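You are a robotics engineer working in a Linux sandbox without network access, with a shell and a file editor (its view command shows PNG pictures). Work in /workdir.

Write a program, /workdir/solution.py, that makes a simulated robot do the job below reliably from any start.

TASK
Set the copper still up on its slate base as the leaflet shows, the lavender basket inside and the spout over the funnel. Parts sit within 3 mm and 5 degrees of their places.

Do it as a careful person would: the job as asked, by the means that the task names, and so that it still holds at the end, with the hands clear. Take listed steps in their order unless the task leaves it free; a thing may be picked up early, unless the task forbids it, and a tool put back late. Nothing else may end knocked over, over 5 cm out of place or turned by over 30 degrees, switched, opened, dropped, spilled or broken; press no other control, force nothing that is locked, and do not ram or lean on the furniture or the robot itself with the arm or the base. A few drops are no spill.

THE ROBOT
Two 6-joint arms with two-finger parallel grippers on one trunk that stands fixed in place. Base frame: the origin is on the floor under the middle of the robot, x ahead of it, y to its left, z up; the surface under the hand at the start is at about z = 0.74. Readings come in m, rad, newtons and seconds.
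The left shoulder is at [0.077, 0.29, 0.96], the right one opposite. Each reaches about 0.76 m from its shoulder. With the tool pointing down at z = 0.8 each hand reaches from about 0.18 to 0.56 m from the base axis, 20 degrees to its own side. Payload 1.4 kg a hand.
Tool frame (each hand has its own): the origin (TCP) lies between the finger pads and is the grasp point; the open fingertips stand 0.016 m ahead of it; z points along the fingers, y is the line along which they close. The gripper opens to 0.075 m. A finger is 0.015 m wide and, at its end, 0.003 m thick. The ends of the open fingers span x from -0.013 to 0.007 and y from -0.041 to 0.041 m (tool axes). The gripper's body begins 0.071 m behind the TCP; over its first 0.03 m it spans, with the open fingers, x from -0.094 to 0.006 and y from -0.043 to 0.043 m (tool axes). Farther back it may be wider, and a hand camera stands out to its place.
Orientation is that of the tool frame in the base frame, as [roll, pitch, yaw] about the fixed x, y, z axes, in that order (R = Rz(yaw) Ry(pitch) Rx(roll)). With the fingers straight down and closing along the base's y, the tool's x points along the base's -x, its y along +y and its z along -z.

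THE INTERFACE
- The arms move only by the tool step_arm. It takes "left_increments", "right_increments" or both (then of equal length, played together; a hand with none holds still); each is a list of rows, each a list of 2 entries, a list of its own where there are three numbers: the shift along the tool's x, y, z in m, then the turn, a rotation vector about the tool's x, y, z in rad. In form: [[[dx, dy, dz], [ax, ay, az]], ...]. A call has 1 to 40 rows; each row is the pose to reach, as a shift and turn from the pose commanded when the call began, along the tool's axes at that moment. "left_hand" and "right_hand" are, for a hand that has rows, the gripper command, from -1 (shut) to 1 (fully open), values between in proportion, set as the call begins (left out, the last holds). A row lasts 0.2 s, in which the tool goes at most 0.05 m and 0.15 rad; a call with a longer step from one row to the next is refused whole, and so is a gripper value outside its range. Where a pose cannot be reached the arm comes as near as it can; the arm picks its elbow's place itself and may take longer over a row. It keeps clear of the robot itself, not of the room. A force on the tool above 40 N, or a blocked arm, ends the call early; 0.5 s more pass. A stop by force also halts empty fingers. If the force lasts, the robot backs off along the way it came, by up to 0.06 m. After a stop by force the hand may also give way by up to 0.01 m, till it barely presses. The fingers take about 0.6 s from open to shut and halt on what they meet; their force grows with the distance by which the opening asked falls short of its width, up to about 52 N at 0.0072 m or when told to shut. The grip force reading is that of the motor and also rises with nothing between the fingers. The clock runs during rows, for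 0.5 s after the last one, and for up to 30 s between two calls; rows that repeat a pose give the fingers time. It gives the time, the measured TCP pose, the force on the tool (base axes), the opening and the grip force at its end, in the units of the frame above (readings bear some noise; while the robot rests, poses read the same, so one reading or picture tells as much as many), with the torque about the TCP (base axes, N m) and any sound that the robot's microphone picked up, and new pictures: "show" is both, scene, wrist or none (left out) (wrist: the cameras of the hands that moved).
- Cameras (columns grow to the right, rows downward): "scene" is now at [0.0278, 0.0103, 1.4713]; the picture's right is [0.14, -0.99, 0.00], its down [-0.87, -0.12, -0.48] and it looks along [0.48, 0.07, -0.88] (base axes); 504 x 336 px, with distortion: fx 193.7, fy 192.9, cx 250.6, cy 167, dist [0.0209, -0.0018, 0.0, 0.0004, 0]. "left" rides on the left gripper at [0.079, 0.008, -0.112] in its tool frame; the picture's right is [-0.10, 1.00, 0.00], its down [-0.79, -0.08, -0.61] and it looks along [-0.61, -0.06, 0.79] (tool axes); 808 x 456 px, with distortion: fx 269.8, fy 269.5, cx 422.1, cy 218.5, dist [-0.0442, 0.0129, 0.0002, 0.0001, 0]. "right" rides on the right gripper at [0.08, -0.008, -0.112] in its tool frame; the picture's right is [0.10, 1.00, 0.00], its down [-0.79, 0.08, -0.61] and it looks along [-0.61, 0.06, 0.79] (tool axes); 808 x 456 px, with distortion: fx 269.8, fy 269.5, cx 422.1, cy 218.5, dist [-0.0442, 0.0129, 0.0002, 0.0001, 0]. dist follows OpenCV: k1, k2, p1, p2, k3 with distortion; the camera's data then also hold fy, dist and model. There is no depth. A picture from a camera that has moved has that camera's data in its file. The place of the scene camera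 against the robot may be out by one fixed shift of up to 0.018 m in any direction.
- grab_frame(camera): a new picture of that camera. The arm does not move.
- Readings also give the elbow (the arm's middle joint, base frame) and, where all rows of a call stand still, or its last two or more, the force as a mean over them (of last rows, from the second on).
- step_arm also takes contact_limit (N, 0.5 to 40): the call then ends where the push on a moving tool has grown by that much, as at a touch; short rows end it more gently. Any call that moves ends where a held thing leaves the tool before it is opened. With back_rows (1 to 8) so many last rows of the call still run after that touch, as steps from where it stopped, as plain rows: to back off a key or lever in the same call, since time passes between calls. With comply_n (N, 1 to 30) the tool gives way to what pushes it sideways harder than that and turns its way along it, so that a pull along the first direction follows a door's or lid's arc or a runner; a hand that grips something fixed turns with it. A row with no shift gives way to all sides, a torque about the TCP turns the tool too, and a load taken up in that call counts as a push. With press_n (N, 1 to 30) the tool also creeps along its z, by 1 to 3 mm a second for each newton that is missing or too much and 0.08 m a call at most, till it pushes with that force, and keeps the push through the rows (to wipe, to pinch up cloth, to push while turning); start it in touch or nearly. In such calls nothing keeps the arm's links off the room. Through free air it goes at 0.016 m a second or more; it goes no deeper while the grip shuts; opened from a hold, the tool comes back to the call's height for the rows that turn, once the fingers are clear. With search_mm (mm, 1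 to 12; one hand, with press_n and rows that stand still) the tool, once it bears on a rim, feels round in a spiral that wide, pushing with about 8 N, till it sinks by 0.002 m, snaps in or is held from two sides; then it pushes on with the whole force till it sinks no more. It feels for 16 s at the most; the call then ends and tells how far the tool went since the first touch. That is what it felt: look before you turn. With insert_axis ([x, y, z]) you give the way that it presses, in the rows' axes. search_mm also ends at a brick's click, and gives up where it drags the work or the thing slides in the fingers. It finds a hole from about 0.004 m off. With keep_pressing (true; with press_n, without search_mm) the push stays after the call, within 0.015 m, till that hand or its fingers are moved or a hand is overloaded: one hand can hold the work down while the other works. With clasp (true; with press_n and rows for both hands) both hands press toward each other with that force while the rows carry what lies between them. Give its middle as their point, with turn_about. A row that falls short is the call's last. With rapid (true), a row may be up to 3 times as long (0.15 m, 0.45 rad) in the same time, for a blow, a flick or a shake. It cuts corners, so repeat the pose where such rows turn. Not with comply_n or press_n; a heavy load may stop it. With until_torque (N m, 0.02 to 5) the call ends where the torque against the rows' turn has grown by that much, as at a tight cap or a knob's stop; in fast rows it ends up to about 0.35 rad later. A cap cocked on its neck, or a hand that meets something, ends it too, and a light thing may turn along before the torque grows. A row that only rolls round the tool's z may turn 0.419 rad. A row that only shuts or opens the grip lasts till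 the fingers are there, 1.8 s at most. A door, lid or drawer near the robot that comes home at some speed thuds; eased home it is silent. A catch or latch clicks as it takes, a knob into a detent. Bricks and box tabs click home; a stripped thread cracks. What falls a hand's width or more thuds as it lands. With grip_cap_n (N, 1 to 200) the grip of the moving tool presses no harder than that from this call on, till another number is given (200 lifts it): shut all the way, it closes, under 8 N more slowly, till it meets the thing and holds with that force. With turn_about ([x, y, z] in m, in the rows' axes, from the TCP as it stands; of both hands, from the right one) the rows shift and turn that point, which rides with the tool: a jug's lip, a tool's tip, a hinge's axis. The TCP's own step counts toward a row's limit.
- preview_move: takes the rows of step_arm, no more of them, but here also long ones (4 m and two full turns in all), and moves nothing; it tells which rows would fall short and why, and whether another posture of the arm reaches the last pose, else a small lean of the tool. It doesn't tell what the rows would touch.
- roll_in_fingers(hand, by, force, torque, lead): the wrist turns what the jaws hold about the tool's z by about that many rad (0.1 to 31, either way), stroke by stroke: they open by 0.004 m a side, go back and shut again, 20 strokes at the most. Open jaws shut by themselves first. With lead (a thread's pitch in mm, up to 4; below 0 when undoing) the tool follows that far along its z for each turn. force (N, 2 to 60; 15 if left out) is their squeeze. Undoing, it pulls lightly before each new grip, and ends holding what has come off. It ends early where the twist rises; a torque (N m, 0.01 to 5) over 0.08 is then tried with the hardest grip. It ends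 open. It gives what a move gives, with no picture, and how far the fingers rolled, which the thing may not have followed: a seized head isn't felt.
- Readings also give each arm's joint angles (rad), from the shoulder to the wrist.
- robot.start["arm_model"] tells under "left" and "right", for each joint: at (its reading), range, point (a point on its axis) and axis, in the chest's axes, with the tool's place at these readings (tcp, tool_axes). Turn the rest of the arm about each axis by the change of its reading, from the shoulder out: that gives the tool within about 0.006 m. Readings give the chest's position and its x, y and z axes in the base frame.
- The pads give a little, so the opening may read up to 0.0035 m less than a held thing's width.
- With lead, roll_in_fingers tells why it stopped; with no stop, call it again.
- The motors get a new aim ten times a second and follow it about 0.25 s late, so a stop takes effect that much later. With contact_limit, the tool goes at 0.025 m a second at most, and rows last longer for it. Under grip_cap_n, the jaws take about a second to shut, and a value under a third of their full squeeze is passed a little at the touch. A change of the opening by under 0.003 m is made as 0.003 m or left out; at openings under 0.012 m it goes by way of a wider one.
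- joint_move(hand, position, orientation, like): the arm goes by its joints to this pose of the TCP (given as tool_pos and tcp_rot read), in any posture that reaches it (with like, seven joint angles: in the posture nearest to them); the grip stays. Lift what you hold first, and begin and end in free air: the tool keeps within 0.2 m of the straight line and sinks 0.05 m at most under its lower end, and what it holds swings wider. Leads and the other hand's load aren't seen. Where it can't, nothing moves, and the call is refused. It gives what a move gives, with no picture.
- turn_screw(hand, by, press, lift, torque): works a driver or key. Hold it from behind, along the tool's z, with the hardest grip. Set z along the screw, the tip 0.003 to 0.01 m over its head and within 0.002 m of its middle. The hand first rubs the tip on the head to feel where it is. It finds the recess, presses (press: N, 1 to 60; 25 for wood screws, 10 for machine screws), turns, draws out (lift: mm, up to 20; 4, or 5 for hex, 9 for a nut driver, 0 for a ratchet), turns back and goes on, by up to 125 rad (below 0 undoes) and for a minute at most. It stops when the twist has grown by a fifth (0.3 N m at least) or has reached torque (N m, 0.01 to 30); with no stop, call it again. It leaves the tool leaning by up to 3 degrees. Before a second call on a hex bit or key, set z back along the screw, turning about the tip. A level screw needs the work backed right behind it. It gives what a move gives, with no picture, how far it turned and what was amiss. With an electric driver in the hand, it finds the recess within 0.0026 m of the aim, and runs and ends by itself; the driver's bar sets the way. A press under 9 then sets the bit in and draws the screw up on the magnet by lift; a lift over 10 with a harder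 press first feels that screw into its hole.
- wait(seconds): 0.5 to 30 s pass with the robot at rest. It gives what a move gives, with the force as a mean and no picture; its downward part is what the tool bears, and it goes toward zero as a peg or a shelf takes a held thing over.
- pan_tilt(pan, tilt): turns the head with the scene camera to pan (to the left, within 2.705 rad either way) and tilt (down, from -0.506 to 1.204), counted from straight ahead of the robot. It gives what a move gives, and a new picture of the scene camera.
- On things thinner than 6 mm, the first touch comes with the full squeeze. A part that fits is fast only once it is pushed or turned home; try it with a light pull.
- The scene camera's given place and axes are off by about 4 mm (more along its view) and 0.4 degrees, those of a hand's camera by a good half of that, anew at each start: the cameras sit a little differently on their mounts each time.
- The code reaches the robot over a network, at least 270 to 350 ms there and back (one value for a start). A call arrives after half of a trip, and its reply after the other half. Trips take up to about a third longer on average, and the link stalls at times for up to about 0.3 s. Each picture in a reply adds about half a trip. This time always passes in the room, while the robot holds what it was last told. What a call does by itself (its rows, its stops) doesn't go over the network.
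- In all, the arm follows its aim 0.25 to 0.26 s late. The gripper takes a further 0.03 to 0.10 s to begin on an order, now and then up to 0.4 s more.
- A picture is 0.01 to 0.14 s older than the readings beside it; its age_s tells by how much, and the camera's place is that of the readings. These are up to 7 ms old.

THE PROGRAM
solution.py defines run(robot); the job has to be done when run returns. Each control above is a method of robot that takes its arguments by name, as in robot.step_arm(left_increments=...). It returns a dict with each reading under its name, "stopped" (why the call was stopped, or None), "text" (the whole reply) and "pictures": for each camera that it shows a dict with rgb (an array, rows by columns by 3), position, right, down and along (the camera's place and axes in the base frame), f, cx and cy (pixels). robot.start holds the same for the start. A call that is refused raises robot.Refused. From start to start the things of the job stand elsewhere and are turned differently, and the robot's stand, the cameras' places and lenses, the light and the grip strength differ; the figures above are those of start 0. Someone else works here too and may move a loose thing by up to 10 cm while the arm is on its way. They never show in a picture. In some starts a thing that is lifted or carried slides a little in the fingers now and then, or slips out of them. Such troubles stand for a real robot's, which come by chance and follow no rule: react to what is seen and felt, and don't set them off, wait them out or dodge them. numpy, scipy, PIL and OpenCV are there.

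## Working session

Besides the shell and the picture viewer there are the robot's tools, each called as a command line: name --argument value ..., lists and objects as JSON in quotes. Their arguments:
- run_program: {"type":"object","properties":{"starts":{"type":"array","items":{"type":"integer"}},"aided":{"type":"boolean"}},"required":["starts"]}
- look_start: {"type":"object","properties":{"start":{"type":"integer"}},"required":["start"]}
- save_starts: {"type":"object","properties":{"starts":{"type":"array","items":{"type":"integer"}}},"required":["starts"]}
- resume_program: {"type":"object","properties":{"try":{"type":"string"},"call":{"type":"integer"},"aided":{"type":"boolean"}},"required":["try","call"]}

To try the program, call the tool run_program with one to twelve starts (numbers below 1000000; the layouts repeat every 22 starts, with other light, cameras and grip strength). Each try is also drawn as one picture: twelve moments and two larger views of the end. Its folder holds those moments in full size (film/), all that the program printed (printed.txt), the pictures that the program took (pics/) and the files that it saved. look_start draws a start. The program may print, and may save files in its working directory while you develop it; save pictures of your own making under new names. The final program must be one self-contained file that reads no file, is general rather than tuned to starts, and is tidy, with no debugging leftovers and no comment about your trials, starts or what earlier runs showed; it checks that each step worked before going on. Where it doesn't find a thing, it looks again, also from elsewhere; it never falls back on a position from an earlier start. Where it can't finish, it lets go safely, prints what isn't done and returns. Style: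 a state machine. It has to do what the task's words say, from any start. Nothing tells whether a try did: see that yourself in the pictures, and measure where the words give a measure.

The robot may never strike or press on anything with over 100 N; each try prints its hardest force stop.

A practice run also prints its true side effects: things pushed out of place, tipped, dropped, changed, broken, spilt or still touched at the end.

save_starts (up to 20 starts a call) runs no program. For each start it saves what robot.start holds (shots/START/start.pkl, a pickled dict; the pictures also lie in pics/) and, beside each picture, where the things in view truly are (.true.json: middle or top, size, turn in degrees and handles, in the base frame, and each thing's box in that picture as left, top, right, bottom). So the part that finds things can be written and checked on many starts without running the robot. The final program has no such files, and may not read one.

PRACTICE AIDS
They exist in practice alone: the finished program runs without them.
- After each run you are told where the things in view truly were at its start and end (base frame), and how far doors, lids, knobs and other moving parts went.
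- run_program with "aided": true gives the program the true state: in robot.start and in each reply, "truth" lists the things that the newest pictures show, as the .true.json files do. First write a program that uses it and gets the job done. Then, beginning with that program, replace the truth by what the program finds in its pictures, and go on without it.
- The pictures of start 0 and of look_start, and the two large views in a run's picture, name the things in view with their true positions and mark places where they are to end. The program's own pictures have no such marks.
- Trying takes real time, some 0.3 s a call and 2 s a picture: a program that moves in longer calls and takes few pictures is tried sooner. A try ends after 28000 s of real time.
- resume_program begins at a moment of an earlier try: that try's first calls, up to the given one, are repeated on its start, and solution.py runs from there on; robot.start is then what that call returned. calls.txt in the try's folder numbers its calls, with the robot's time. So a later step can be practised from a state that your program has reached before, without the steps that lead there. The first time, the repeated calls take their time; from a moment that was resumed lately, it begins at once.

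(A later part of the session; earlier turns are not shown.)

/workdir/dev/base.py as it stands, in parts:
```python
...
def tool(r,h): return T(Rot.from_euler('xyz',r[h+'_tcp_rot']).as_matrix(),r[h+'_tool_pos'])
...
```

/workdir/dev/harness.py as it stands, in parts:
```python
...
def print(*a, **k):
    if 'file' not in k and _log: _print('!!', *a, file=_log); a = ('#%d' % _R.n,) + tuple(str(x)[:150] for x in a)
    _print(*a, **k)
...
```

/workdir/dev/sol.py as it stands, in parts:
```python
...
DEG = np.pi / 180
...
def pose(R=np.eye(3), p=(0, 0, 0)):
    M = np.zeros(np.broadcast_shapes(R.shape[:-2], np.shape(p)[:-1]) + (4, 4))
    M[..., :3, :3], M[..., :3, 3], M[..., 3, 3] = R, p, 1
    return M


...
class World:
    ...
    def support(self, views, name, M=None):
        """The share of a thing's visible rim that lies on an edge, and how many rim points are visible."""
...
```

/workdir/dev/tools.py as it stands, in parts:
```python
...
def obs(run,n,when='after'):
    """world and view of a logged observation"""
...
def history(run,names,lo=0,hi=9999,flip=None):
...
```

```bash
cd /workdir && cat src/10_kinematics.py; cat tmp/land.py; cat dev/harness.py; ls runs | tail -30
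```

```text
# ---------------------------------------------------------------- the arms

SHOULDER = {"left": np.array([0.06, 0.3, 0.96]), "right": np.array([0.06, -0.3, 0.96])}
UPPER_ARM, FOREARM, WRIST = 0.264, np.array([-0.06, 0, 0.245]), 0.074
HAND = np.array([0.044, 0, 0.1663])
JOINT_AXIS = (2, 1, 1, 1, 0, 2)
JOINT_LOW = np.array([-2.58, -1.536, 0.035, -1.536, -1.536, -2.059])
JOINT_HIGH = np.array([2.58, 2.059, 3.054, 1.536, 1.536, 2.059])
LINK_MASS = ((1, 1.2, (0, 0, 0.13)), (2, 0.9, (-0.05, 0, 0.12)), (3, 0.45, (0, 0, 0.06)),
             (4, 0.35, (0, 0, 0)), (5, 0.7, (0.005, 0, 0.07)))
MOUNT = {"left": pose(turn(np.array([-28.44, -31.36, 91.77]) * DEG), (0.0796, 0.0078, -0.1119)),
         "right": pose(turn(np.array([-30.56, -27.73, 81.10]) * DEG), (0.0796, -0.0078, -0.1123))}


def link_frames(hand, q):
    """For joint angles (..., 6): the frame after each joint, then the tool's."""
    frames = [np.eye(4)]
    for k, origin in enumerate((SHOULDER[hand], (0.02, 0, 0), (0, 0, UPPER_ARM), FOREARM, (0, 0, WRIST), (0, 0, 0))):
        frames.append(frames[-1] @ pose(rot(JOINT_AXIS[k], q[..., k]), origin))
    return frames[1:] + [frames[-1] @ shift(*HAND)]


def forward(hand, q):
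    return link_frames(hand, q)[-1]


def solve_joints(hand, M, offsets=0.0):
    """Joint angles for tool poses (..., 4, 4) and how far they stay from every limit (rad)."""
    R = M[..., :3, :3]
    wrist = M[..., :3, 3] - R @ HAND - SHOULDER[hand]
    yaw = np.arctan2(wrist[..., 1], wrist[..., 0])
    c, s = np.cos(yaw)[..., None], np.sin(yaw)[..., None]
    ahead, aside = c * R[..., 0, :] + s * R[..., 1, :], c * R[..., 1, :] - s * R[..., 0, :]
    pitch = np.arctan2(ahead[..., 2], R[..., 2, 2]) % (2 * np.pi)
    x = np.hypot(wrist[..., 0], wrist[..., 1]) - 0.02 - WRIST * np.sin(pitch)
    z = wrist[..., 2] - WRIST * np.cos(pitch)
    length = np.linalg.norm(FOREARM)
    cos_elbow = (x * x + z * z - UPPER_ARM ** 2 - length ** 2) / (2 * UPPER_ARM * length)
    elbow = np.arccos(np.clip(cos_elbow, -1, 1))
    q1 = np.arctan2(x, z) - np.arctan2(length * np.sin(elbow), UPPER_ARM + length * np.cos(elbow))
    q2 = elbow - np.arctan2(FOREARM[0], FOREARM[2])
    q = np.stack([yaw, q1, q2, pitch - q1 - q2, np.arcsin(np.clip(-aside[..., 2], -1, 1)),
                  np.arctan2(aside[..., 0], aside[..., 1])], -1)
    margin = np.minimum(q - offsets - JOINT_LOW, JOINT_HIGH - q + offsets).min(-1)
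    return q, np.minimum(margin, np.where(cos_elbow < 1, elbow - 0.25, 0.75 - cos_elbow))


def joint_twists(frames):
    """Columns: the motion (shift at the origin, turn) that each joint gives to the hand."""
    axes = np.array([F[:3, k] for F, k in zip(frames, JOINT_AXIS)])
    points = np.array([F[:3, 3] for F in frames[:6]])
    return np.hstack([np.cross(points, axes), axes]).T


def weight_torques(frames, masses):
    """The joint torques of weights, given as rows of link, mass and place on that link."""
    twists, torque = joint_twists(frames), np.zeros(6)
    for link, mass, centre in masses:
        weight = -9.81 * mass * Z
        torque[:link + 1] += (np.r_[weight, np.cross(apply(frames[link], centre), weight)] @ twists)[:link + 1]
    return torque


class Calibration:
    """How an arm truly stands against its readings.

    The values are joint offsets (6), sag per torque (4), the camera's seat (6) and the trunk's (6).
    The play is what the latest picture showed beyond these.
    """

    USUAL = np.r_[np.array([0, 0.5, -0.58, 0.3, 0, 0, 0.04, 0.03, 0.5, 1.36]) * DEG,
                  [0] * 8, -1.8 * MM, 0, -0.8 * DEG, 0]
    SPREAD = np.r_[np.array([0.5, 0.35, 0.4, 2.8, 1.7, 3.3, 0.02, 0.02, 0.1, 0.12]) * DEG,
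                   np.array([1.6, 1.6, 4.2]) * MM, [0.22 * DEG] * 3, [1.4 * MM] * 3, [0.07 * DEG] * 3]
    TRUNK_SPREAD = np.array([0, 0, 1.3 * MM, 0.2 * DEG, 0.27 * DEG, 0])
    PLAY = np.array([0.08, 0.05, 0.06, 0.1, 0.1, 0.12]) * DEG
    CHEST = np.array([0, 0, 0.96])
    ZEROED_AT = np.array([0, 0.25, 1.6, np.pi - 1.85, 0, 0])
    STOP_BEYOND = 0.03

    def __init__(self, hand):
        self.hand = hand
        self.values = self.USUAL.copy()
        self.play = np.zeros(6)
        self.payload = ()

    def torques(self, frames):
        return weight_torques(frames, LINK_MASS + self.payload)

    def error(self, q):
        return self.values[:6] + np.r_[0, self.values[6:10], 0] * self.torques(link_frames(self.hand, q))

    def trunk(self):
        return pose(turn(self.values[19:22]), self.CHEST + self.values[16:19]) @ shift(*-self.CHEST)

    def seat(self):
        """Where the arm of the readings stands: on the trunk, and shifted so that its offsets cancel in one posture."""
        read, true = forward(self.hand, self.ZEROED_AT + np.outer((0, 1), self.values[:6]))[:, :3, 3]
        return self.trunk() @ shift(*read - true)

    def seat_twists(self):
        """Columns: how each joint offset shifts the seat."""
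        frames = link_frames(self.hand, self.ZEROED_AT)
        twists = joint_twists(frames)
        return np.vstack([np.cross(frames[-1][:3, 3], twists[3:].T).T - twists[:3], np.zeros((3, 6))])

    def mount(self):
        return MOUNT[self.hand] @ pose(turn(self.values[13:16]), self.values[10:13])

    def frames(self, q, play):
        """The true link frames at the joint readings q."""
        return self.seat() @ np.array(link_frames(self.hand, q + self.error(q) + play))

    def solve(self, M):
        """The true joint angles for true tool poses, and their margin to the readings' limits and the joints' stops."""
        q, margin = solve_joints(self.hand, inverse(self.seat()) @ M, self.values[:6])
        return q, np.minimum(margin, solve_joints(self.hand, inverse(self.trunk()) @ M)[1] + self.STOP_BEYOND)

    def joints_for(self, M):
        """The joint readings at which the tool truly has the pose M."""
        q = self.solve(M)[0] - self.play
        return q - self.error(q - self.error(q))
from tools import *
import re
rows=[]
for r in sorted(sum([glob.glob(f'runs/{p}*/') for p in sys.argv[1:]],[])):
    calls={c['n']:c for c in pickle.load(open(r+'calls.pkl','rb'))}
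    chk=sorted(glob.glob(r+'state*_check.pkl'))
    for f in sorted(glob.glob(r+'state*_release.pkl')):
        s=pickle.load(open(f,'rb')); m=Move(*s['move']); name=s['job']['agenda'][0][0]
        if m.onto!='seat': continue
        g=[c for c in chk if int(c.split('state')[1][:4])>s['n']]
        if not g: continue
        s2=pickle.load(open(g[0],'rb')); w=World(); w.restore(s['world']); h=m.hand; M=w.things[name].pose
        w.arms[h].payload=((6,MASS[name],apply(M,MESHES[name].mass_centre)),)
        T=w.arms[h].frames(calls[s['n']]['q'],s['play'][h])[-1]; T1=w.arms[h].frames(calls[s['n']+1]['q'],s['play'][h])[-1]
        B=w.things['base'].pose; c=MESHES[name].centre*(name=='pipe',0,1); P=s2['world'][2]
        ideal=apply(SEATS[name].pose,c); pred=apply(inverse(B)@T@M,c)-ideal; pred1=apply(inverse(B)@T1@M,c)-ideal; est=apply(inverse(P['base'][0])@P[name][0],c)-ideal
        ty=(B[:3,:3].T@T[:3,1])[:2]; ty=unit(ty); tx=np.array([-ty[1],ty[0]]); tx*=np.sign(tx@(B[:3,:3].T@T[:3,0])[:2])
        d=(est-pred)[:2]
        rows.append((name,*pred*1e3,*(pred1-pred)*1e3,*est[:2]*1e3,d@tx*1e3,d@ty*1e3))
for k in list(SEATS)+['']:
    A=np.array([r[1:] for r in rows if k in r[0]]); print('%-11s'%k,len(A),'pred',A[:,:3].mean(0).round(1),A[:,:3].std(0).round(1),'relax',A[:,3:6].mean(0).round(1),A[:,3:6].std(0).round(1),'est',A[:,6:8].mean(0).round(1),A[:,6:8].std(0).round(1),'d tool xy',A[:,8:].mean(0).round(1),A[:,8:].std(0).round(1))


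# ======== dev hooks (not in the final program)
import os, pickle, time, json, sys, traceback
np.set_printoptions(precision=1, suppress=True, linewidth=200)
_NAMES = {'slate still base':'base','spirit burner':'burner','wide iron stand':'wide stand','copper boiler':'boiler','lavender basket':'basket','onion dome':'dome','small glass flask':'flask','enamel funnel':'funnel','tall iron stand':'tall stand','cooling pot':'pot','swan neck pipe':'pipe','thermometer':'thermometer','drilled oak block':'block'}
_CFG = json.load(open('/workdir/tmp/cfg.json'))
class _Done(Exception): pass
class _Robot:
    def __init__(s, r): s.r, s.start, s.Refused, s.n, s.truth, s.last = r, r.start, r.Refused, 0, {}, r.start
    def __getattr__(s, k):
        def call(**kw):
            s.n += 1; rep = getattr(s.r, k)(**kw); s.last = rep
            extra = [l for l in rep.get('text', '').split('\n') if l.split(':')[0] not in s.start and l.strip() and 'mean' not in l and 'allow a turn' not in l]
            if _CFG.get('full'): log('FULL', {k: v for k, v in rep.items() if k not in ('pictures', 'truth')}, kw)
            if extra: log('   TEXT', ' / '.join(extra)[:600])
            if s.n > _CFG.get('until', 9999): raise _Done
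            for t in rep.get('truth', []):
                if t['name'] in _NAMES: s.truth[_NAMES[t['name']]] = dict(t, call=s.n)
            return rep
        return call
_S = ['']; _log = None; _R = None; _calls = []; _obs = [0]
def log(*a):
    print(*a, file=_log); _log.flush()
_send = Arm.send
def _send2(self, poses, picture=False, gap=None):
    q0, c0 = self.q.copy(), solve_joints(self.hand, self.command)[0]
    try: _send(self, poses, picture, gap)
    finally:
        r = _R.last; h = self.hand; t = self.held()
        _calls.append(dict(n=_R.n, h=h, q0=q0, c0=c0, cmd=solve_joints(h, poses)[0], q=self.q.copy(), held=t and t.name, com=apply(t.pose, t.mesh.mass_centre) if t else (0, 0, 0), free=getattr(self, 'free', None), state=_S[0], gap=self.gap, force=r[h + '_force'], by=[f.name for f in traceback.extract_stack()[-5:-1]]))
        log('   #%d %s rows %d lag(mrad) %s F %s gap %.1f' % (_R.n, h[0], len(poses), ((solve_joints(h, self.command)[0] - self.q) * 1e3).round().astype(int), np.round(r[h + '_force']).astype(int), self.gap * 1e3))
Arm.send = _send2
_follow = Arm.follow
def _follow2(self, *a, **k):
    self.free = k.get('free', True)
    try: _follow(self, *a, **k)
    finally: self.free = None
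Arm.follow = _follow2
_line = Arm.line
def _line2(self, goal, *a, **k):
    _line(self, goal, *a, **k); t = self.held()
    log('      miss', self.miss(goal, FINGERTIP if t is None else t.pose[:3, 3]) * 1e3, '%.1fdeg' % (np.linalg.norm(turn_vector(goal[:3, :3] @ self.tool[:3, :3].T)) / DEG))
Arm.line = _line2
_travel = Arm.travel
def _travel2(self, goal, *a, **k):
    _travel(self, goal, *a, **k); log('      miss [travel] %.1f' % (self.error(goal) * 1e3))
    if self.error(goal) > 3.5e-3: log('   FAR #%d %.1f' % (_R.n, self.error(goal) * 1e3))
Arm.travel = _travel2
_observe = Job.observe
def _bare(w):
    v, c, p, _ = w.snapshot(); n = len(w.first_covariance); return v, c[:n, :n], p, {}
def _observe2(self, arm, earlier=(), retake=True):
    before, tools, pic, gap = _bare(self.world), dict(self.world.tools), arm.picture, arm.gap
    c0 = {n: self.things[n].centre() for n in self.world.known()}; t0 = time.time()
    n0 = _R.n; v = _observe(self, arm, earlier, retake)
    if _R.n != n0: return v
    ok, jpg = cv2.imencode('.png', pic['rgb'])
    pickle.dump(dict(hand=arm.hand, q=arm.q, gap=gap, pic=dict(pic, rgb=jpg), before=before, after=_bare(self.world), play=v.play, tools=tools, truth={k: t for k, t in _R.truth.items() if t['call'] == _R.n}, name=self.name), open('obs%04d.pkl' % _R.n, 'wb'))
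    s = []
    for n in self.world.known():
        sh, c = self.world.support([v], n); d = np.linalg.norm(self.things[n].centre() - c0[n]) * 1e3
        if c >= 15 and (n == self.name or sh < .6 or d > 1): s.append('%s %.2f/%d d%.1f' % (n[:5], sh, c, d))
    log('   OBS #%d' % _R.n, '|'.join(s), 'play', v.play / DEG * 10, 'missing', list(self.missing), '%.1fs' % (time.time() - t0))
    return v
Job.observe = _observe2
def _state(job):
    d = {k: v for k, v in job.__dict__.items() if k not in ('world', 'things', 'room', 'planner', 'arms', 'move', 'last_view')}
    return dict(job=d, move=job.move and tuple(job.move), world=_bare(job.world), play={h: a.calibration.play for h, a in job.arms.items()}, cmd={h: a.command for h, a in job.arms.items()}, edges=(job.room.near_edge, job.room.right_edge), n=_R.n)
_set_clutter = Room.set_clutter
def _sc(self, H):
    np.save('clutter.npy', H); _set_clutter(self, H)
Room.set_clutter = _sc
_enter = Job.enter
def _enter2(self, state):
    nm = _S[0] = state.__name__
    if nm not in ('survey', 'take_stock'): pickle.dump(dict(_state(self), state=nm), open('state%04d_%s.pkl' % (_R.n, nm), 'wb'))
    if nm == 'plan' and self.name == _CFG.get('stop'): return None
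    m = self.move
    log('%s %s #%d t=%.0f real %.0f' % (nm.upper(), self.name, _R.n, _R.last['time_s'], time.time() - _T0), '' if nm != 'approach' else '%s %s cost %.1f lean %.0f/%.0f' % (m.hand, m.onto, m.cost, angle_between((self.part.pose @ m.grasp['tool'])[:3, 2], -Z) / DEG, angle_between((m.goal @ m.grasp['tool'])[:3, 2], -Z) / DEG))
    if nm == 'check' and self.part.pose is not None and m.onto == 'seat':
        off = inverse(self.place(self.name)) @ self.part.pose; c = self.part.mesh.centre * (self.name == 'pipe', 0, 1)
        log('   SITS', (apply(off, c) - c) * 1e3, 'tilt %.1f yaw %.1f' % (angle_between(off[:3, 2], Z) / DEG, heading(off[:3, 0]) / DEG))
    return _enter(self, state)
Job.enter = _enter2
_print = print
def print(*a, **k):
    if 'file' not in k and _log: _print('!!', *a, file=_log); a = ('#%d' % _R.n,) + tuple(str(x)[:150] for x in a)
    _print(*a, **k)
def run(robot):
    global _log, _R, _T0
    _log = open('log.txt', 'w'); _R = _Robot(robot); _T0 = time.time(); job = Job(_R); state = job.survey
    if _CFG.get('resume'):
        s = pickle.load(open(_CFG['resume'], 'rb')); job.__dict__.update(s['job']); job.move = s['move'] and Move(*s['move']); job.world.restore((*s['world'][:3], {}))
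        job.room.near_edge, job.room.right_edge = s['edges']; job.room.set_clutter(np.load(os.path.dirname(_CFG['resume']) + '/clutter.npy')); _R.n = s['n']
        for h, a in job.arms.items(): a.command = s['cmd'][h]; a.calibration.play = s['play'][h]; a.refresh()
        state = getattr(job, s['state']); job.last_view = type('V', (), dict(eye=np.zeros(3)))
    try:
        while state is not None: state = job.enter(state)
        if 'truth' in _R.start:
            _R.pan_tilt(pan=0.0, tilt=1.0); T = _R.truth; b = T['base']; Mb = inverse(pose(rot_z(b['yaw'] * DEG), (*b['centre'][:2], .74))); s = []; bad = []
            for k in SEATS:
                if k not in T: continue
                c = MESHES[k].centre.copy(); c[2] = {'flask': .028, 'boiler': .038, 'dome': .041, 'basket': .029}.get(k, c[2]); per = 90 if 'stand' in k else 360
                yaw = 0 if k in ROUND else (T[k]['yaw'] - b['yaw'] + per / 2) % per - per / 2
                e = (apply(Mb, np.array(T[k]['centre'])) - SEATS[k].pose[:3, 3] - rot_z(yaw * DEG) @ c) * 1e3
                s.append('%s(%.0f,%.0f,%.0f|%.0f,%d)' % (k[:4], *e, yaw, T[k]['tilt']))
                if np.linalg.norm(e) > 2.6 or abs(yaw) > 3 or T[k]['tilt'] > 3: bad.append(s[-1])
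            log('TRUE', *s); _print('TRUE over 2.6mm/3deg:', *bad)
    except _Done: pass
    finally:
        pickle.dump(_calls, open('calls.pkl', 'wb')); pickle.dump(dict(_state(job), state='end'), open('end.pkl', 'wb')); log('END real %.0f' % (time.time() - _T0))
014_start1
015_start1
016_start1
017_start1
017_start6
018_start11
019_start11
019_start6
020_start18
021_start10
021_start12
021_start14
021_start16
021_start18
021_start20
021_start5
021_start7
022_start3
023_start44
023_start45
023_start46
023_start47
023_start48
023_start50
023_start52
023_start53
023_start55
023_start60
023_start62
023_start64
```

```bash
cd /workdir && rm -rf runs/023_start44 runs/023_start53 runs/023_start60; ./py tmp/land.py 023 021; ./lg 023_start48 | sed -n '/^LOWER basket/,/^PLAN/p' | head -40; ./lg 023_start52 | sed -n '/^LOWER pipe/,/^PLAN/p' | head -40; cat dev/fake.py
```

```text
burner      17 pred [0.  0.  0.6] [0.6 0.7 0.4] relax [ 0.1 -0.1  0.3] [0.4 0.4 0.2] est [-0.  -0.1] [0.6 0.6] d tool xy [-0.1  0.1] [0.7 0.4]
wide stand  17 pred [-0.1  0.2  0.3] [0.5 0.5 0.4] relax [ 0.3 -0.2 -0.2] [0.4 0.5 0.4] est [ 0.3 -0. ] [0.5 0.3] d tool xy [-0.2 -0.2] [0.5 0.5]
boiler      17 pred [0.2 0.1 1. ] [0.5 0.5 0.4] relax [-0.  -0.2 -0.4] [0.5 0.5 0.3] est [ 0.3 -0.1] [0.7 0.6] d tool xy [-0.1 -0. ] [0.6 0.4]
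basket      17 pred [0.1 0.1 1. ] [0.8 0.8 0.3] relax [ 0.1 -0.1  0.1] [0.4 0.4 0.2] est [ 0.1 -0.1] [0.8 0.7] d tool xy [ 0.2 -0.1] [0.6 0.4]
dome        20 pred [-0.1  0.2  1.1] [0.8 1.1 0.3] relax [ 0.1 -0.1 -0.1] [0.4 0.5 0.2] est [0.1 0.1] [0.8 1.2] d tool xy [ 0.1 -0.4] [0.4 0.4]
flask       17 pred [ 0.3 -0.1  1.5] [0.4 0.6 0.5] relax [0.1 0.1 0.2] [0.5 0.5 0.5] est [ 0.3 -0. ] [0.6 0.6] d tool xy [-0.2  0.4] [0.4 0.6]
funnel      18 pred [ 0.2 -0.2  1. ] [0.8 0.6 0.3] relax [ 0.  -0.1  0.3] [0.3 0.3 0.2] est [ 0.5 -0.2] [1.  1.1] d tool xy [-0.6 -0.2] [1.4 0.5]
tall stand  17 pred [ 0.1 -0.   0.5] [0.5 0.5 0.3] relax [ 0.2  0.1 -0.3] [0.6 0.8 0.4] est [0.2 0.2] [0.3 0.6] d tool xy [ 0.2 -0.1] [0.3 0.6]
pot         17 pred [0.3 0.5 1.1] [0.7 0.9 0.3] relax [ 0.1 -0.2 -0.2] [0.5 0.5 0.4] est [0.2 0.1] [0.4 0.7] d tool xy [0.3 0.2] [0.7 0.5]
pipe        19 pred [ 0.5 -0.2  1.9] [0.9 1.2 1.6] relax [ 0.2 -0.1  0.1] [0.7 0.6 0.6] est [ 0.3 -0.2] [0.7 0.9] d tool xy [-0.2  0. ] [0.7 0.8]
thermometer 19 pred [0.  0.3 1.4] [0.9 1.4 0.7] relax [ 0.  -0.1  0.3] [0.5 0.5 0.2] est [-0.1  0.3] [1.  1.3] d tool xy [-0.2  0. ] [0.9 0.5]
            195 pred [0.1 0.1 1. ] [0.7 0.9 0.8] relax [ 0.1 -0.1  0. ] [0.5 0.5 0.4] est [ 0.2 -0. ] [0.7 0.9] d tool xy [-0.1 -0. ] [0.8 0.6]
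"""The state machine on an ideal robot with perfect sight. fake.py MAP[:seed[:pdrop[:pmove]]] ..."""
from surveytest import *
import sol
Arm.FRICTION=Arm.FRICTION*0; Arm.GIVE=Arm.GIVE*0
class FArm(Arm):
    def __init__(s,job,hand):
        s.job,s.room,s.world,s.hand=job,job.room,job.world,hand; s.calibration=s.world.arms[hand]; s.q=s.calibration.joints_for(PARK[hand]); s.command=forward(hand,s.q); s.gap=.075; s.drag,s.bias=np.zeros((2,6)); s.picture=None; s.refresh()
    def send(s,poses,picture=False,gap=None):
        j=s.job; j.calls+=1; j.rows+=len(poses)
        if gap is not None: s.gap=j.move.grasp['width'] if gap==0 else min(gap,.075)
        q,m=solve_joints(s.hand,poses); g=guard_clearances(s.calibration,q+s.calibration.values[:6],np.full(len(q),s.gap))
        if m.min()<0 or g.min()<0: j.log.append('(%s margin %.2f guard %.0f)'%(j.st,m.min(),g.min()*1e3))
        if j.st in('approach','carry','plan','inspect','recover','lift') and len(poses)>3:
            T=np.array([s.calibration.frames(a,0)[-1] for a in q[1:]]); c=s.room.clearances(s.hand,T,s.gap,[j.name],s.load())
            if c[:,1:].min()<0: j.log.append('(%s HIT %.0f)'%(j.st,c[:,1:].min()*1e3))
        s.command=poses[-1]; s.q=q[-1]; s.refresh()
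        if j.st=='carry' and s.held() is not None and j.rng.random()<j.pdrop and j.drops<2:
            j.drops+=1; n=s.held().name; k=j.rng.integers(len(poses)); at=(poses[k]@s.held().pose)[:3,3]
            j.truth[n]=j.random_rest(n,at,.06,True); s.gap=0.; raise Trouble('dropped at %s roll %.0f'%(j.truth[n][:2,3].round(2),angle_between(j.truth[n][:3,2],Z)/DEG))
class FJob(Job):
    def __init__(s,n,seed=0,pdrop=0,pmove=0):
        o=mapped(n); s.__dict__.update(o.__dict__); s.agenda=None; s.setbacks=collections.Counter(); s.move=s.giver=s.aim=None; s.last_view=None; s.lowerings=0
        s.calls=s.rows=s.drops=s.moves=0; s.log=[]; s.truth={}; s.rng=np.random.default_rng(seed); s.pdrop,s.pmove=pdrop,pmove; s.st=''
        s.arms={h:FArm(s,h) for h in HANDS}
    def random_rest(s,n,at,r,tumble):
        mesh=MESHES[n]
        for k in range(3000):
            rolls=resting_rolls(n)[:2 if n=='funnel' else 9]
            if tumble: M=shift(*at[:2]+s.rng.normal(0,r*(.6+k/300),2))@lying(mesh,rot_z(s.rng.uniform(0,6.3))@rot_x(rolls[0] if s.rng.random()<.5 else s.rng.choice(rolls)))
            else: M=shift(*s.rng.uniform(-.07,.07,2))@s.things[n].pose
            P=apply(M,mesh.spheres[:,:3]); c=apply(M,mesh.centre)
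            if s.room.distances(P,0,[n]).min()>(.004 if tumble else .012) and c[0]>s.room.near_edge+.02 and c[1]>s.room.right_edge+.02: return M
        return s.things[n].pose
    def observe(s,arm,earlier=(),retake=True):
        for n,M in list(s.truth.items()):
            if s.things[n].pose is not None and s.things[n].holder is None: s.missing[n]=s.things[n].centre()
        s.last_view=type('V',(),dict(eye=(arm.tool@MOUNT[arm.hand])[:3,3])); return s.last_view
    def measure(s,name):
        s.examine([name]); s.missing.pop(name,None)
    def seek(s,name):
        s.world.put(name,s.truth.pop(name),[.001]*6); del s.missing[name]
    def enter(s,state):
        s.st=state.__name__; t0=time.time()
        if s.st=='approach':
            m=s.move; s.log.append('%s:%s%s%.0f'%(s.name[:4],m.hand[0],{'seat':'','table':'T','air':'A'}[m.onto],m.cost))
            if s.giver is None and s.rng.random()<s.pmove and s.moves<2 and apply(s.part.pose,s.part.mesh.corners)[:,2].min()<TABLE_Z+.003:
                s.moves+=1; s.truth[s.name]=s.random_rest(s.name,None,0,False); s.log.append('moved to %s'%s.truth[s.name][:2,3].round(2))
        r=super().enter(state)
        if time.time()-t0>25: s.log.append('(%s %.0fs)'%(s.st,time.time()-t0))
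        return r
def play(key,verbose=False):
    a=key.split(':'); j=FJob(int(a[0]),*[f(x) for f,x in zip((int,float,float),a[1:])]); t0=time.time()
    sol.print=lambda t: j.log.append('!'+t.split(': ',1)[-1])
    state=j.take_stock
    while state is not None: state=j.enter(state)
    L=[x for x in j.log if verbose or x[0] in '!(m' or 'T' in x or 'A' in x or float(x.split(':')[1].lstrip('lrTA'))>6]
    L=[k+(' x%d'%n if n>1 else '') for k,n in ((k,len(list(g))) for k,g in itertools.groupby(L))]
    print(key,'%d calls %.0fs'%(j.calls,time.time()-t0),' '.join(L)[:900],flush=True); return j
if __name__=='__main__':
    for k in sys.argv[1:]:
        try: play(k)
        except Exception as e:
            import traceback; print(k,'CRASH',repr(e)[:100],[(f.name,f.lineno) for f in traceback.extract_tb(e.__traceback__)[-3:]])
```

```bash
cd /workdir && sed -n '/^LOWER basket/,/^PLAN/p' runs/023_start48/log.txt | cut -c1-150 | head -30; sed -n '/^LOWER pipe/,/^PLAN/p' runs/023_start52/log.txt | cut -c1-150| head -30;  sed -n '/^LOWER dome/,/^PLAN/p' runs/023_start46/log.txt | cut -c1-150| head -30
```

```text
LOWER basket #83 t=322 real 779 
   #84 l rows 3 lag(mrad) [ 1  3 -4 -4  4  2] F [2 0 0] gap 12.6
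      miss [-1.7  0.7 -1.3] 0.5deg
   #85 l rows 2 lag(mrad) [ 2 -1 -6 -3  6  2] F [ 0 -1  0] gap 12.6
      miss [-0.7  0.7 -1.3] 0.3deg
   #86 l rows 2 lag(mrad) [ 2 -4 -6 -4  6  0] F [ 1  0 -1] gap 12.6
      miss [ 0.3  0.5 -0.3] 0.2deg
   #87 l rows 8 lag(mrad) [-2  9 -7  3  1 -3] F [ 0 -1  0] gap 12.6
      miss [ 0.8 -0.2  1.6] 0.5deg
RELEASE basket #87 t=330 real 789 
   #88 l rows 1 lag(mrad) [-1  0 -1  1  0 -1] F [-4  2 -1] gap 12.6
   #89 l rows 1 lag(mrad) [ 1  1 -1 -1  2  0] F [-1  0 -1] gap 31.4
   #90 l rows 10 lag(mrad) [ 0  7 -9  6 -5 -4] F [-4  4 -3] gap 31.4
      miss [-1.1 -0.6  0.5] 0.3deg
   OBS #90 baske 1.00/78 d1.2 play [ 1.6 -0.3 -0.2  0.6 -1.1  0.5] missing [] 0.6s
CHECK basket #90 t=336 real 796 
   SITS [-0.4 -1.2  0. ] tilt 0.2 yaw -14.9
PLAN dome #90 t=336 real 796 
LOWER pipe #155 t=535 real 1042 
   #156 r rows 3 lag(mrad) [  3   7 -12   2   9   6] F [ 0 -1 -1] gap 11.3
      miss [-1.6 -0.3  0.1] 0.1deg
   #157 r rows 2 lag(mrad) [ 4  2 -8 -7  9  6] F [-2  0  1] gap 11.3
      miss [-0.7 -0.2 -0.2] 0.4deg
   #158 r rows 2 lag(mrad) [ 4  0  1 -8 10  5] F [0 0 0] gap 11.3
      miss [ 1.4 -0.1  0.1] 0.1deg
RELEASE pipe #158 t=540 real 1049 
   #159 r rows 1 lag(mrad) [ 1  0 -3  2  1  1] F [-1  0  0] gap 11.3
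   #160 r rows 1 lag(mrad) [ 2  0 -2  3  2  2] F [0 0 0] gap 30.3
   #161 r rows 10 lag(mrad) [ 5 -6 -2  1  6  4] F [ 1  0 -1] gap 30.3
      miss [-0.1 -0.6 -0.1] 0.2deg
   OBS #161 pipe 0.90/159 d0.9 play [-0.4  0.1  0.4  0.5  0.6  0.6] missing [] 0.7s
CHECK pipe #161 t=546 real 1056 
PLAN pipe #161 t=546 real 1056 
LOWER pipe #176 t=626 real 1172 
   #177 l rows 2 lag(mrad) [  0   0  -7 -13  -3  -3] F [ 1  0 -3] gap 11.3
      miss [-1.1  0.8 -1.7] 0.6deg
   #178 l rows 2 lag(mrad) [  1   3  -2 -21   2  -6] F [ 0  1 -1] gap 11.3
      miss [-0.1  0.4  1.1] 0.4deg
   #179 l rows 5 lag(mrad) [ 2  9  3 -8  2  1] F [-1  1  1] gap 11.3
      miss [ 0.3 -1.8  4.7] 1.4deg
   #180 l rows 3 lag(mrad) [ 3  4 -4  6  0 -1] F [ 1 -1  0] gap 11.3
      miss [-0.3 -1.5  2.5] 1.3deg
RELEASE pipe #180 t=635 real 1186 
   #181 l rows 1 lag(mrad) [ 1  0  1 -2  1  1] F [1 0 0] gap 11.3
   #182 l rows 1 lag(mrad) [ 1  0  1 -2  1  1] F [ 1 -1  0] gap 30.3
   #183 l rows 10 lag(mrad) [ 3 -3 -8  4 -3 -9] F [ 1  0 -1] gap 30.3
      miss [-1.9  0.1 -1.1] 0.5deg
   OBS #183 dome 0.60/60 d1.4|pot 0.91/109 d1.8|pipe 0.96/156 d0.6 play [ 0.9  0.2  0.4  0.3 -0.4 -0.1] missing [] 1.6s
LOWER dome #82 t=279 real 717 
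   #83 l rows 3 lag(mrad) [ -3  -8  -9 -11   3  -7] F [3 0 1] gap 21.8
      miss [-1.1 -0.1 -1.3] 0.2deg
   #84 l rows 2 lag(mrad) [-2 -5 -8 -9  3 -7] F [ 1  0 -1] gap 21.8
      miss [ 0.1 -0.2  0.4] 0.2deg
   #85 l rows 5 lag(mrad) [ -2  -6   4 -17   3  -3] F [2 0 0] gap 21.8
      miss [ 0.9 -0.1  2.1] 0.2deg
RELEASE dome #85 t=286 real 727 
   #86 l rows 1 lag(mrad) [-2  4 -7  2 -1  0] F [-3  0 -1] gap 21.8
   #87 l rows 1 lag(mrad) [-2  3 -5  0 -2 -1] F [-2  1 -1] gap 40.9
   #88 l rows 11 lag(mrad) [ 2 -6 -4  6  6  4] F [ 2 -1  0] gap 40.9
      miss [ 0.7  0.5 -0.5] 0.2deg
   OBS #88 dome 0.93/122 d1.0 play [ 0.1  0.2  0.4  0.8 -0.2  0.4] missing [] 0.8s
CHECK dome #88 t=292 real 737 
   SITS [0.3 1.1 0.3] tilt 0.2 yaw 165.2
PLAN flask #88 t=292 real 737 
```

```bash
cd /workdir && grep -n "^APPROACH pipe" runs/023_start52/log.txt; cat tmp/h3.py; ./py - <<'EOF'
from tools import *
history('023_start52',['dome','pot','pipe'],165,200)
EOF
cat tmp/v1.py
```

```text
372:APPROACH pipe #146 t=496 real 1005 right table cost 37.5 lean 25/28
410:APPROACH pipe #161 t=546 real 1066 right air cost 13.2 lean 1/90
430:APPROACH pipe #167 t=579 real 1109 left seat cost 1.6 lean 83/83
from tools import *
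def hist(run,names):
    run=run_dir(run); B=None; last={}
    for f in sorted(glob.glob(run+'/obs*.pkl')):
        n=int(f[-8:-4]); o=pickle.load(open(f,'rb')); B=o['truth'].get('base',B); P=o['after'][2]
        if B is None or P['base'][0] is None: continue
        Bm=P['base'][0]; Bt=up(*B['centre'][:2],heading(Bm[:3,0])/DEG); s=''
        for k in names:
            if k in o['truth'] and P[k][0] is not None and P[k][1] is None:
                c=MESHES[k].centre; I=apply(SEATS[k].pose,c); t=(apply(inverse(Bt),np.array(o['truth'][k]['centre']))-I)[:2]*1e3; e=(apply(inverse(Bm)@P[k][0],c)-I)[:2]*1e3
                y='' if k in ROUND else ' y%.0f/%.1f'%((o['truth'][k]['yaw']-heading(Bm[:3,0])/DEG+45)%90-45,(heading((inverse(Bm)@P[k][0])[:3,0])/DEG+45*('stand' not in k))%90-45)
                if abs(t).max()<9 and (k not in last or np.abs(np.r_[t,e]-last[k]).max()>.6): s+=' %s T%.1f,%.1f E%.1f,%.1f%s'%(k[:4],*t,*e,y); last[k]=np.r_[t,e]
        if s: print('  #%d(%s)'%(n,o['name'][:4]),s)
if __name__=='__main__':
    for a in sys.argv[1:]:
        r,*names=a.split(','); print(r); hist(r,[k for k in SEATS if k[:3] in names])
167 r  | dome true [-91.  -1. 173.] yaw -57 tilt 0 err [-0.2 -0.5  1.1] | pot true [ 65.   1. 145.] yaw 0 tilt 0 err [-0.4 -0.2  0.5] 0.5 | pipe* true [ -64. -126.  239.] yaw -91 tilt 1 err [-0.5 -0.5  0.6] 0.3
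168 l  | dome true [-91.  -1. 173.] yaw -57 tilt 0 err [-0.2 -0.4  1.1] | pot true [ 65.   1. 145.] yaw 0 tilt 0 err [-0.3 -0.2  0.5] 0.5 | pipe true [ -64. -126.  240.] yaw -91 tilt 1 err [-1.4 -0.7  0.7] -0.4
169 l  | dome true [-91.  -1. 173.] yaw -57 tilt 0 err [-0.2 -0.3  1.2] | pot true [ 65.   1. 145.] yaw 0 tilt 0 err [-0.3 -0.3  0.5] 0.5 | pipe true [ -64. -126.  240.] yaw -91 tilt 1 err [-1.5 -0.7  0.7] -0.3
176 l  | dome true [-91.  -1. 173.] yaw -57 tilt 0 err [ 0.  -0.1  1.2] | pot true [ 65.   1. 145.] yaw 0 tilt 0 err [-0.5 -0.3  0.6] 0.5 | pipe* true [-21.   0. 243.] yaw 1 tilt 0 err [ 0.3 -0.4 -0.1] -2.5
183 l  | dome true [-91.  -1. 173.] yaw -57 tilt 0 err [ 0.7 -1.4  0.8] | pot true [ 66.   3. 145.] yaw -1 tilt 0 err [-0.4 -0.9  0.8] 1.5 | pipe true [-21.   1. 216.] yaw 2 tilt 0 err [-0.1 -1.8  0.5] -1.2
184 l  | dome true [-91.  -1. 173.] yaw -57 tilt 0 err [ 0.1 -0.8  0.7] | pot true [ 66.   3. 145.] yaw -1 tilt 0 err [-0.7 -0.4  0.7] 1.5 | pipe true [-21.   1. 216.] yaw 2 tilt 0 err [ 0.  -0.9  0.6] -0.2
185 l  | dome true [-91.  -1. 173.] yaw -57 tilt 0 err [-0.2 -0.8  0.8] | pot true [ 66.   3. 145.] yaw -1 tilt 0 err [-0.5 -0.4  0.7] 1.5 | pipe true [-21.   1. 216.] yaw 2 tilt 0 err [-0.4 -1.   0.7] -0.1
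187 r  | dome true [-91.  -1. 173.] yaw -57 tilt 0 err [-0.4 -0.3  0.7] | pot true [ 66.   3. 145.] yaw -1 tilt 0 err [-0.5 -0.2  0.6] 0.9 | pipe true [-21.   1. 216.] yaw 2 tilt 0 err [-0.4 -0.9  0.6] -0.1
188 r  | dome true [-91.  -1. 173.] yaw -57 tilt 0 err [-0.4 -0.3  0.7] | pot true [ 66.   3. 145.] yaw -1 tilt 0 err [-0.5 -0.2  0.7] 0.8 | pipe true [-21.   1. 216.] yaw 2 tilt 0 err [-0.5 -0.8  0.7] -0.1
194 r  | dome true [-91.  -1. 173.] yaw -57 tilt 0 err [-0.4 -0.3  0.7] | pot true [ 66.   3. 145.] yaw -1 tilt 0 err [-0.5 -0.2  0.7] 0.8 | pipe true [-21.   1. 216.] yaw 2 tilt 0 err [-0.5 -0.9  0.7] -0.1
200 r  | dome true [-91.  -1. 173.] yaw -57 tilt 0 err [-0.3 -0.3  0.6] | pot true [ 66.   3. 145.] yaw -1 tilt 0 err [-0.5 -0.2  0.7] 0.8 | pipe true [-21.   1. 216.] yaw 2 tilt 0 err [-0.6 -0.8  0.6] -0.1
from tools import *
ims=[]
for n in map(int,sys.argv[2:]):
    w,v=obs(sys.argv[1],n); ims.append(overlay(v,w)); print(n,v.hand,'age',v.o['pic'].get('age_s'),'play',v.play/DEG)
sheet(ims,2)
```

```bash
cd /workdir && ./py tmp/v1.py 023_start52 176 183 && ./py - <<'EOF'
from tools import *
for when in ('before','after'):
    w,v=obs('023_start52',176,when); t=w.things['pipe']; print(when,t.pose.round(3)); s=t.slot; print(np.sqrt(np.diag(w.covariance)[s])*np.r_[[1e3]*3,[1/DEG]*3]); print(w.support([v],'pipe'))
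print(v.tool.round(2))
EOF
```

```text
176 left age 0.09 play [ 0.01  0.03 -0.04 -0.1   0.08  0.05]
183 left age 0.075 play [ 0.09  0.02  0.04  0.03 -0.04 -0.01]
before [[ 0.99  0.   -0.14 -0.09]
 [-0.14 -0.13 -0.98  0.03]
 [-0.02  0.99 -0.13  0.01]
 [ 0.    0.    0.    1.  ]]
[1.21 2.31 3.91 1.5  2.5  1.5 ]
(np.float64(0.4573643410852713), np.int64(129))
after [[ 0.99  0.02 -0.15 -0.09]
 [-0.15 -0.13 -0.98  0.03]
 [-0.04  0.99 -0.13  0.01]
 [ 0.    0.    0.    1.  ]]
[0.14 0.35 2.33 0.59 0.97 0.16]
(np.float64(0.8372093023255814), np.int64(129))
[[-0.01 -0.13  0.99  0.4 ]
 [-0.99  0.14  0.01 -0.05]
 [-0.14 -0.98 -0.13  1.  ]
 [ 0.    0.    0.    1.  ]]
```

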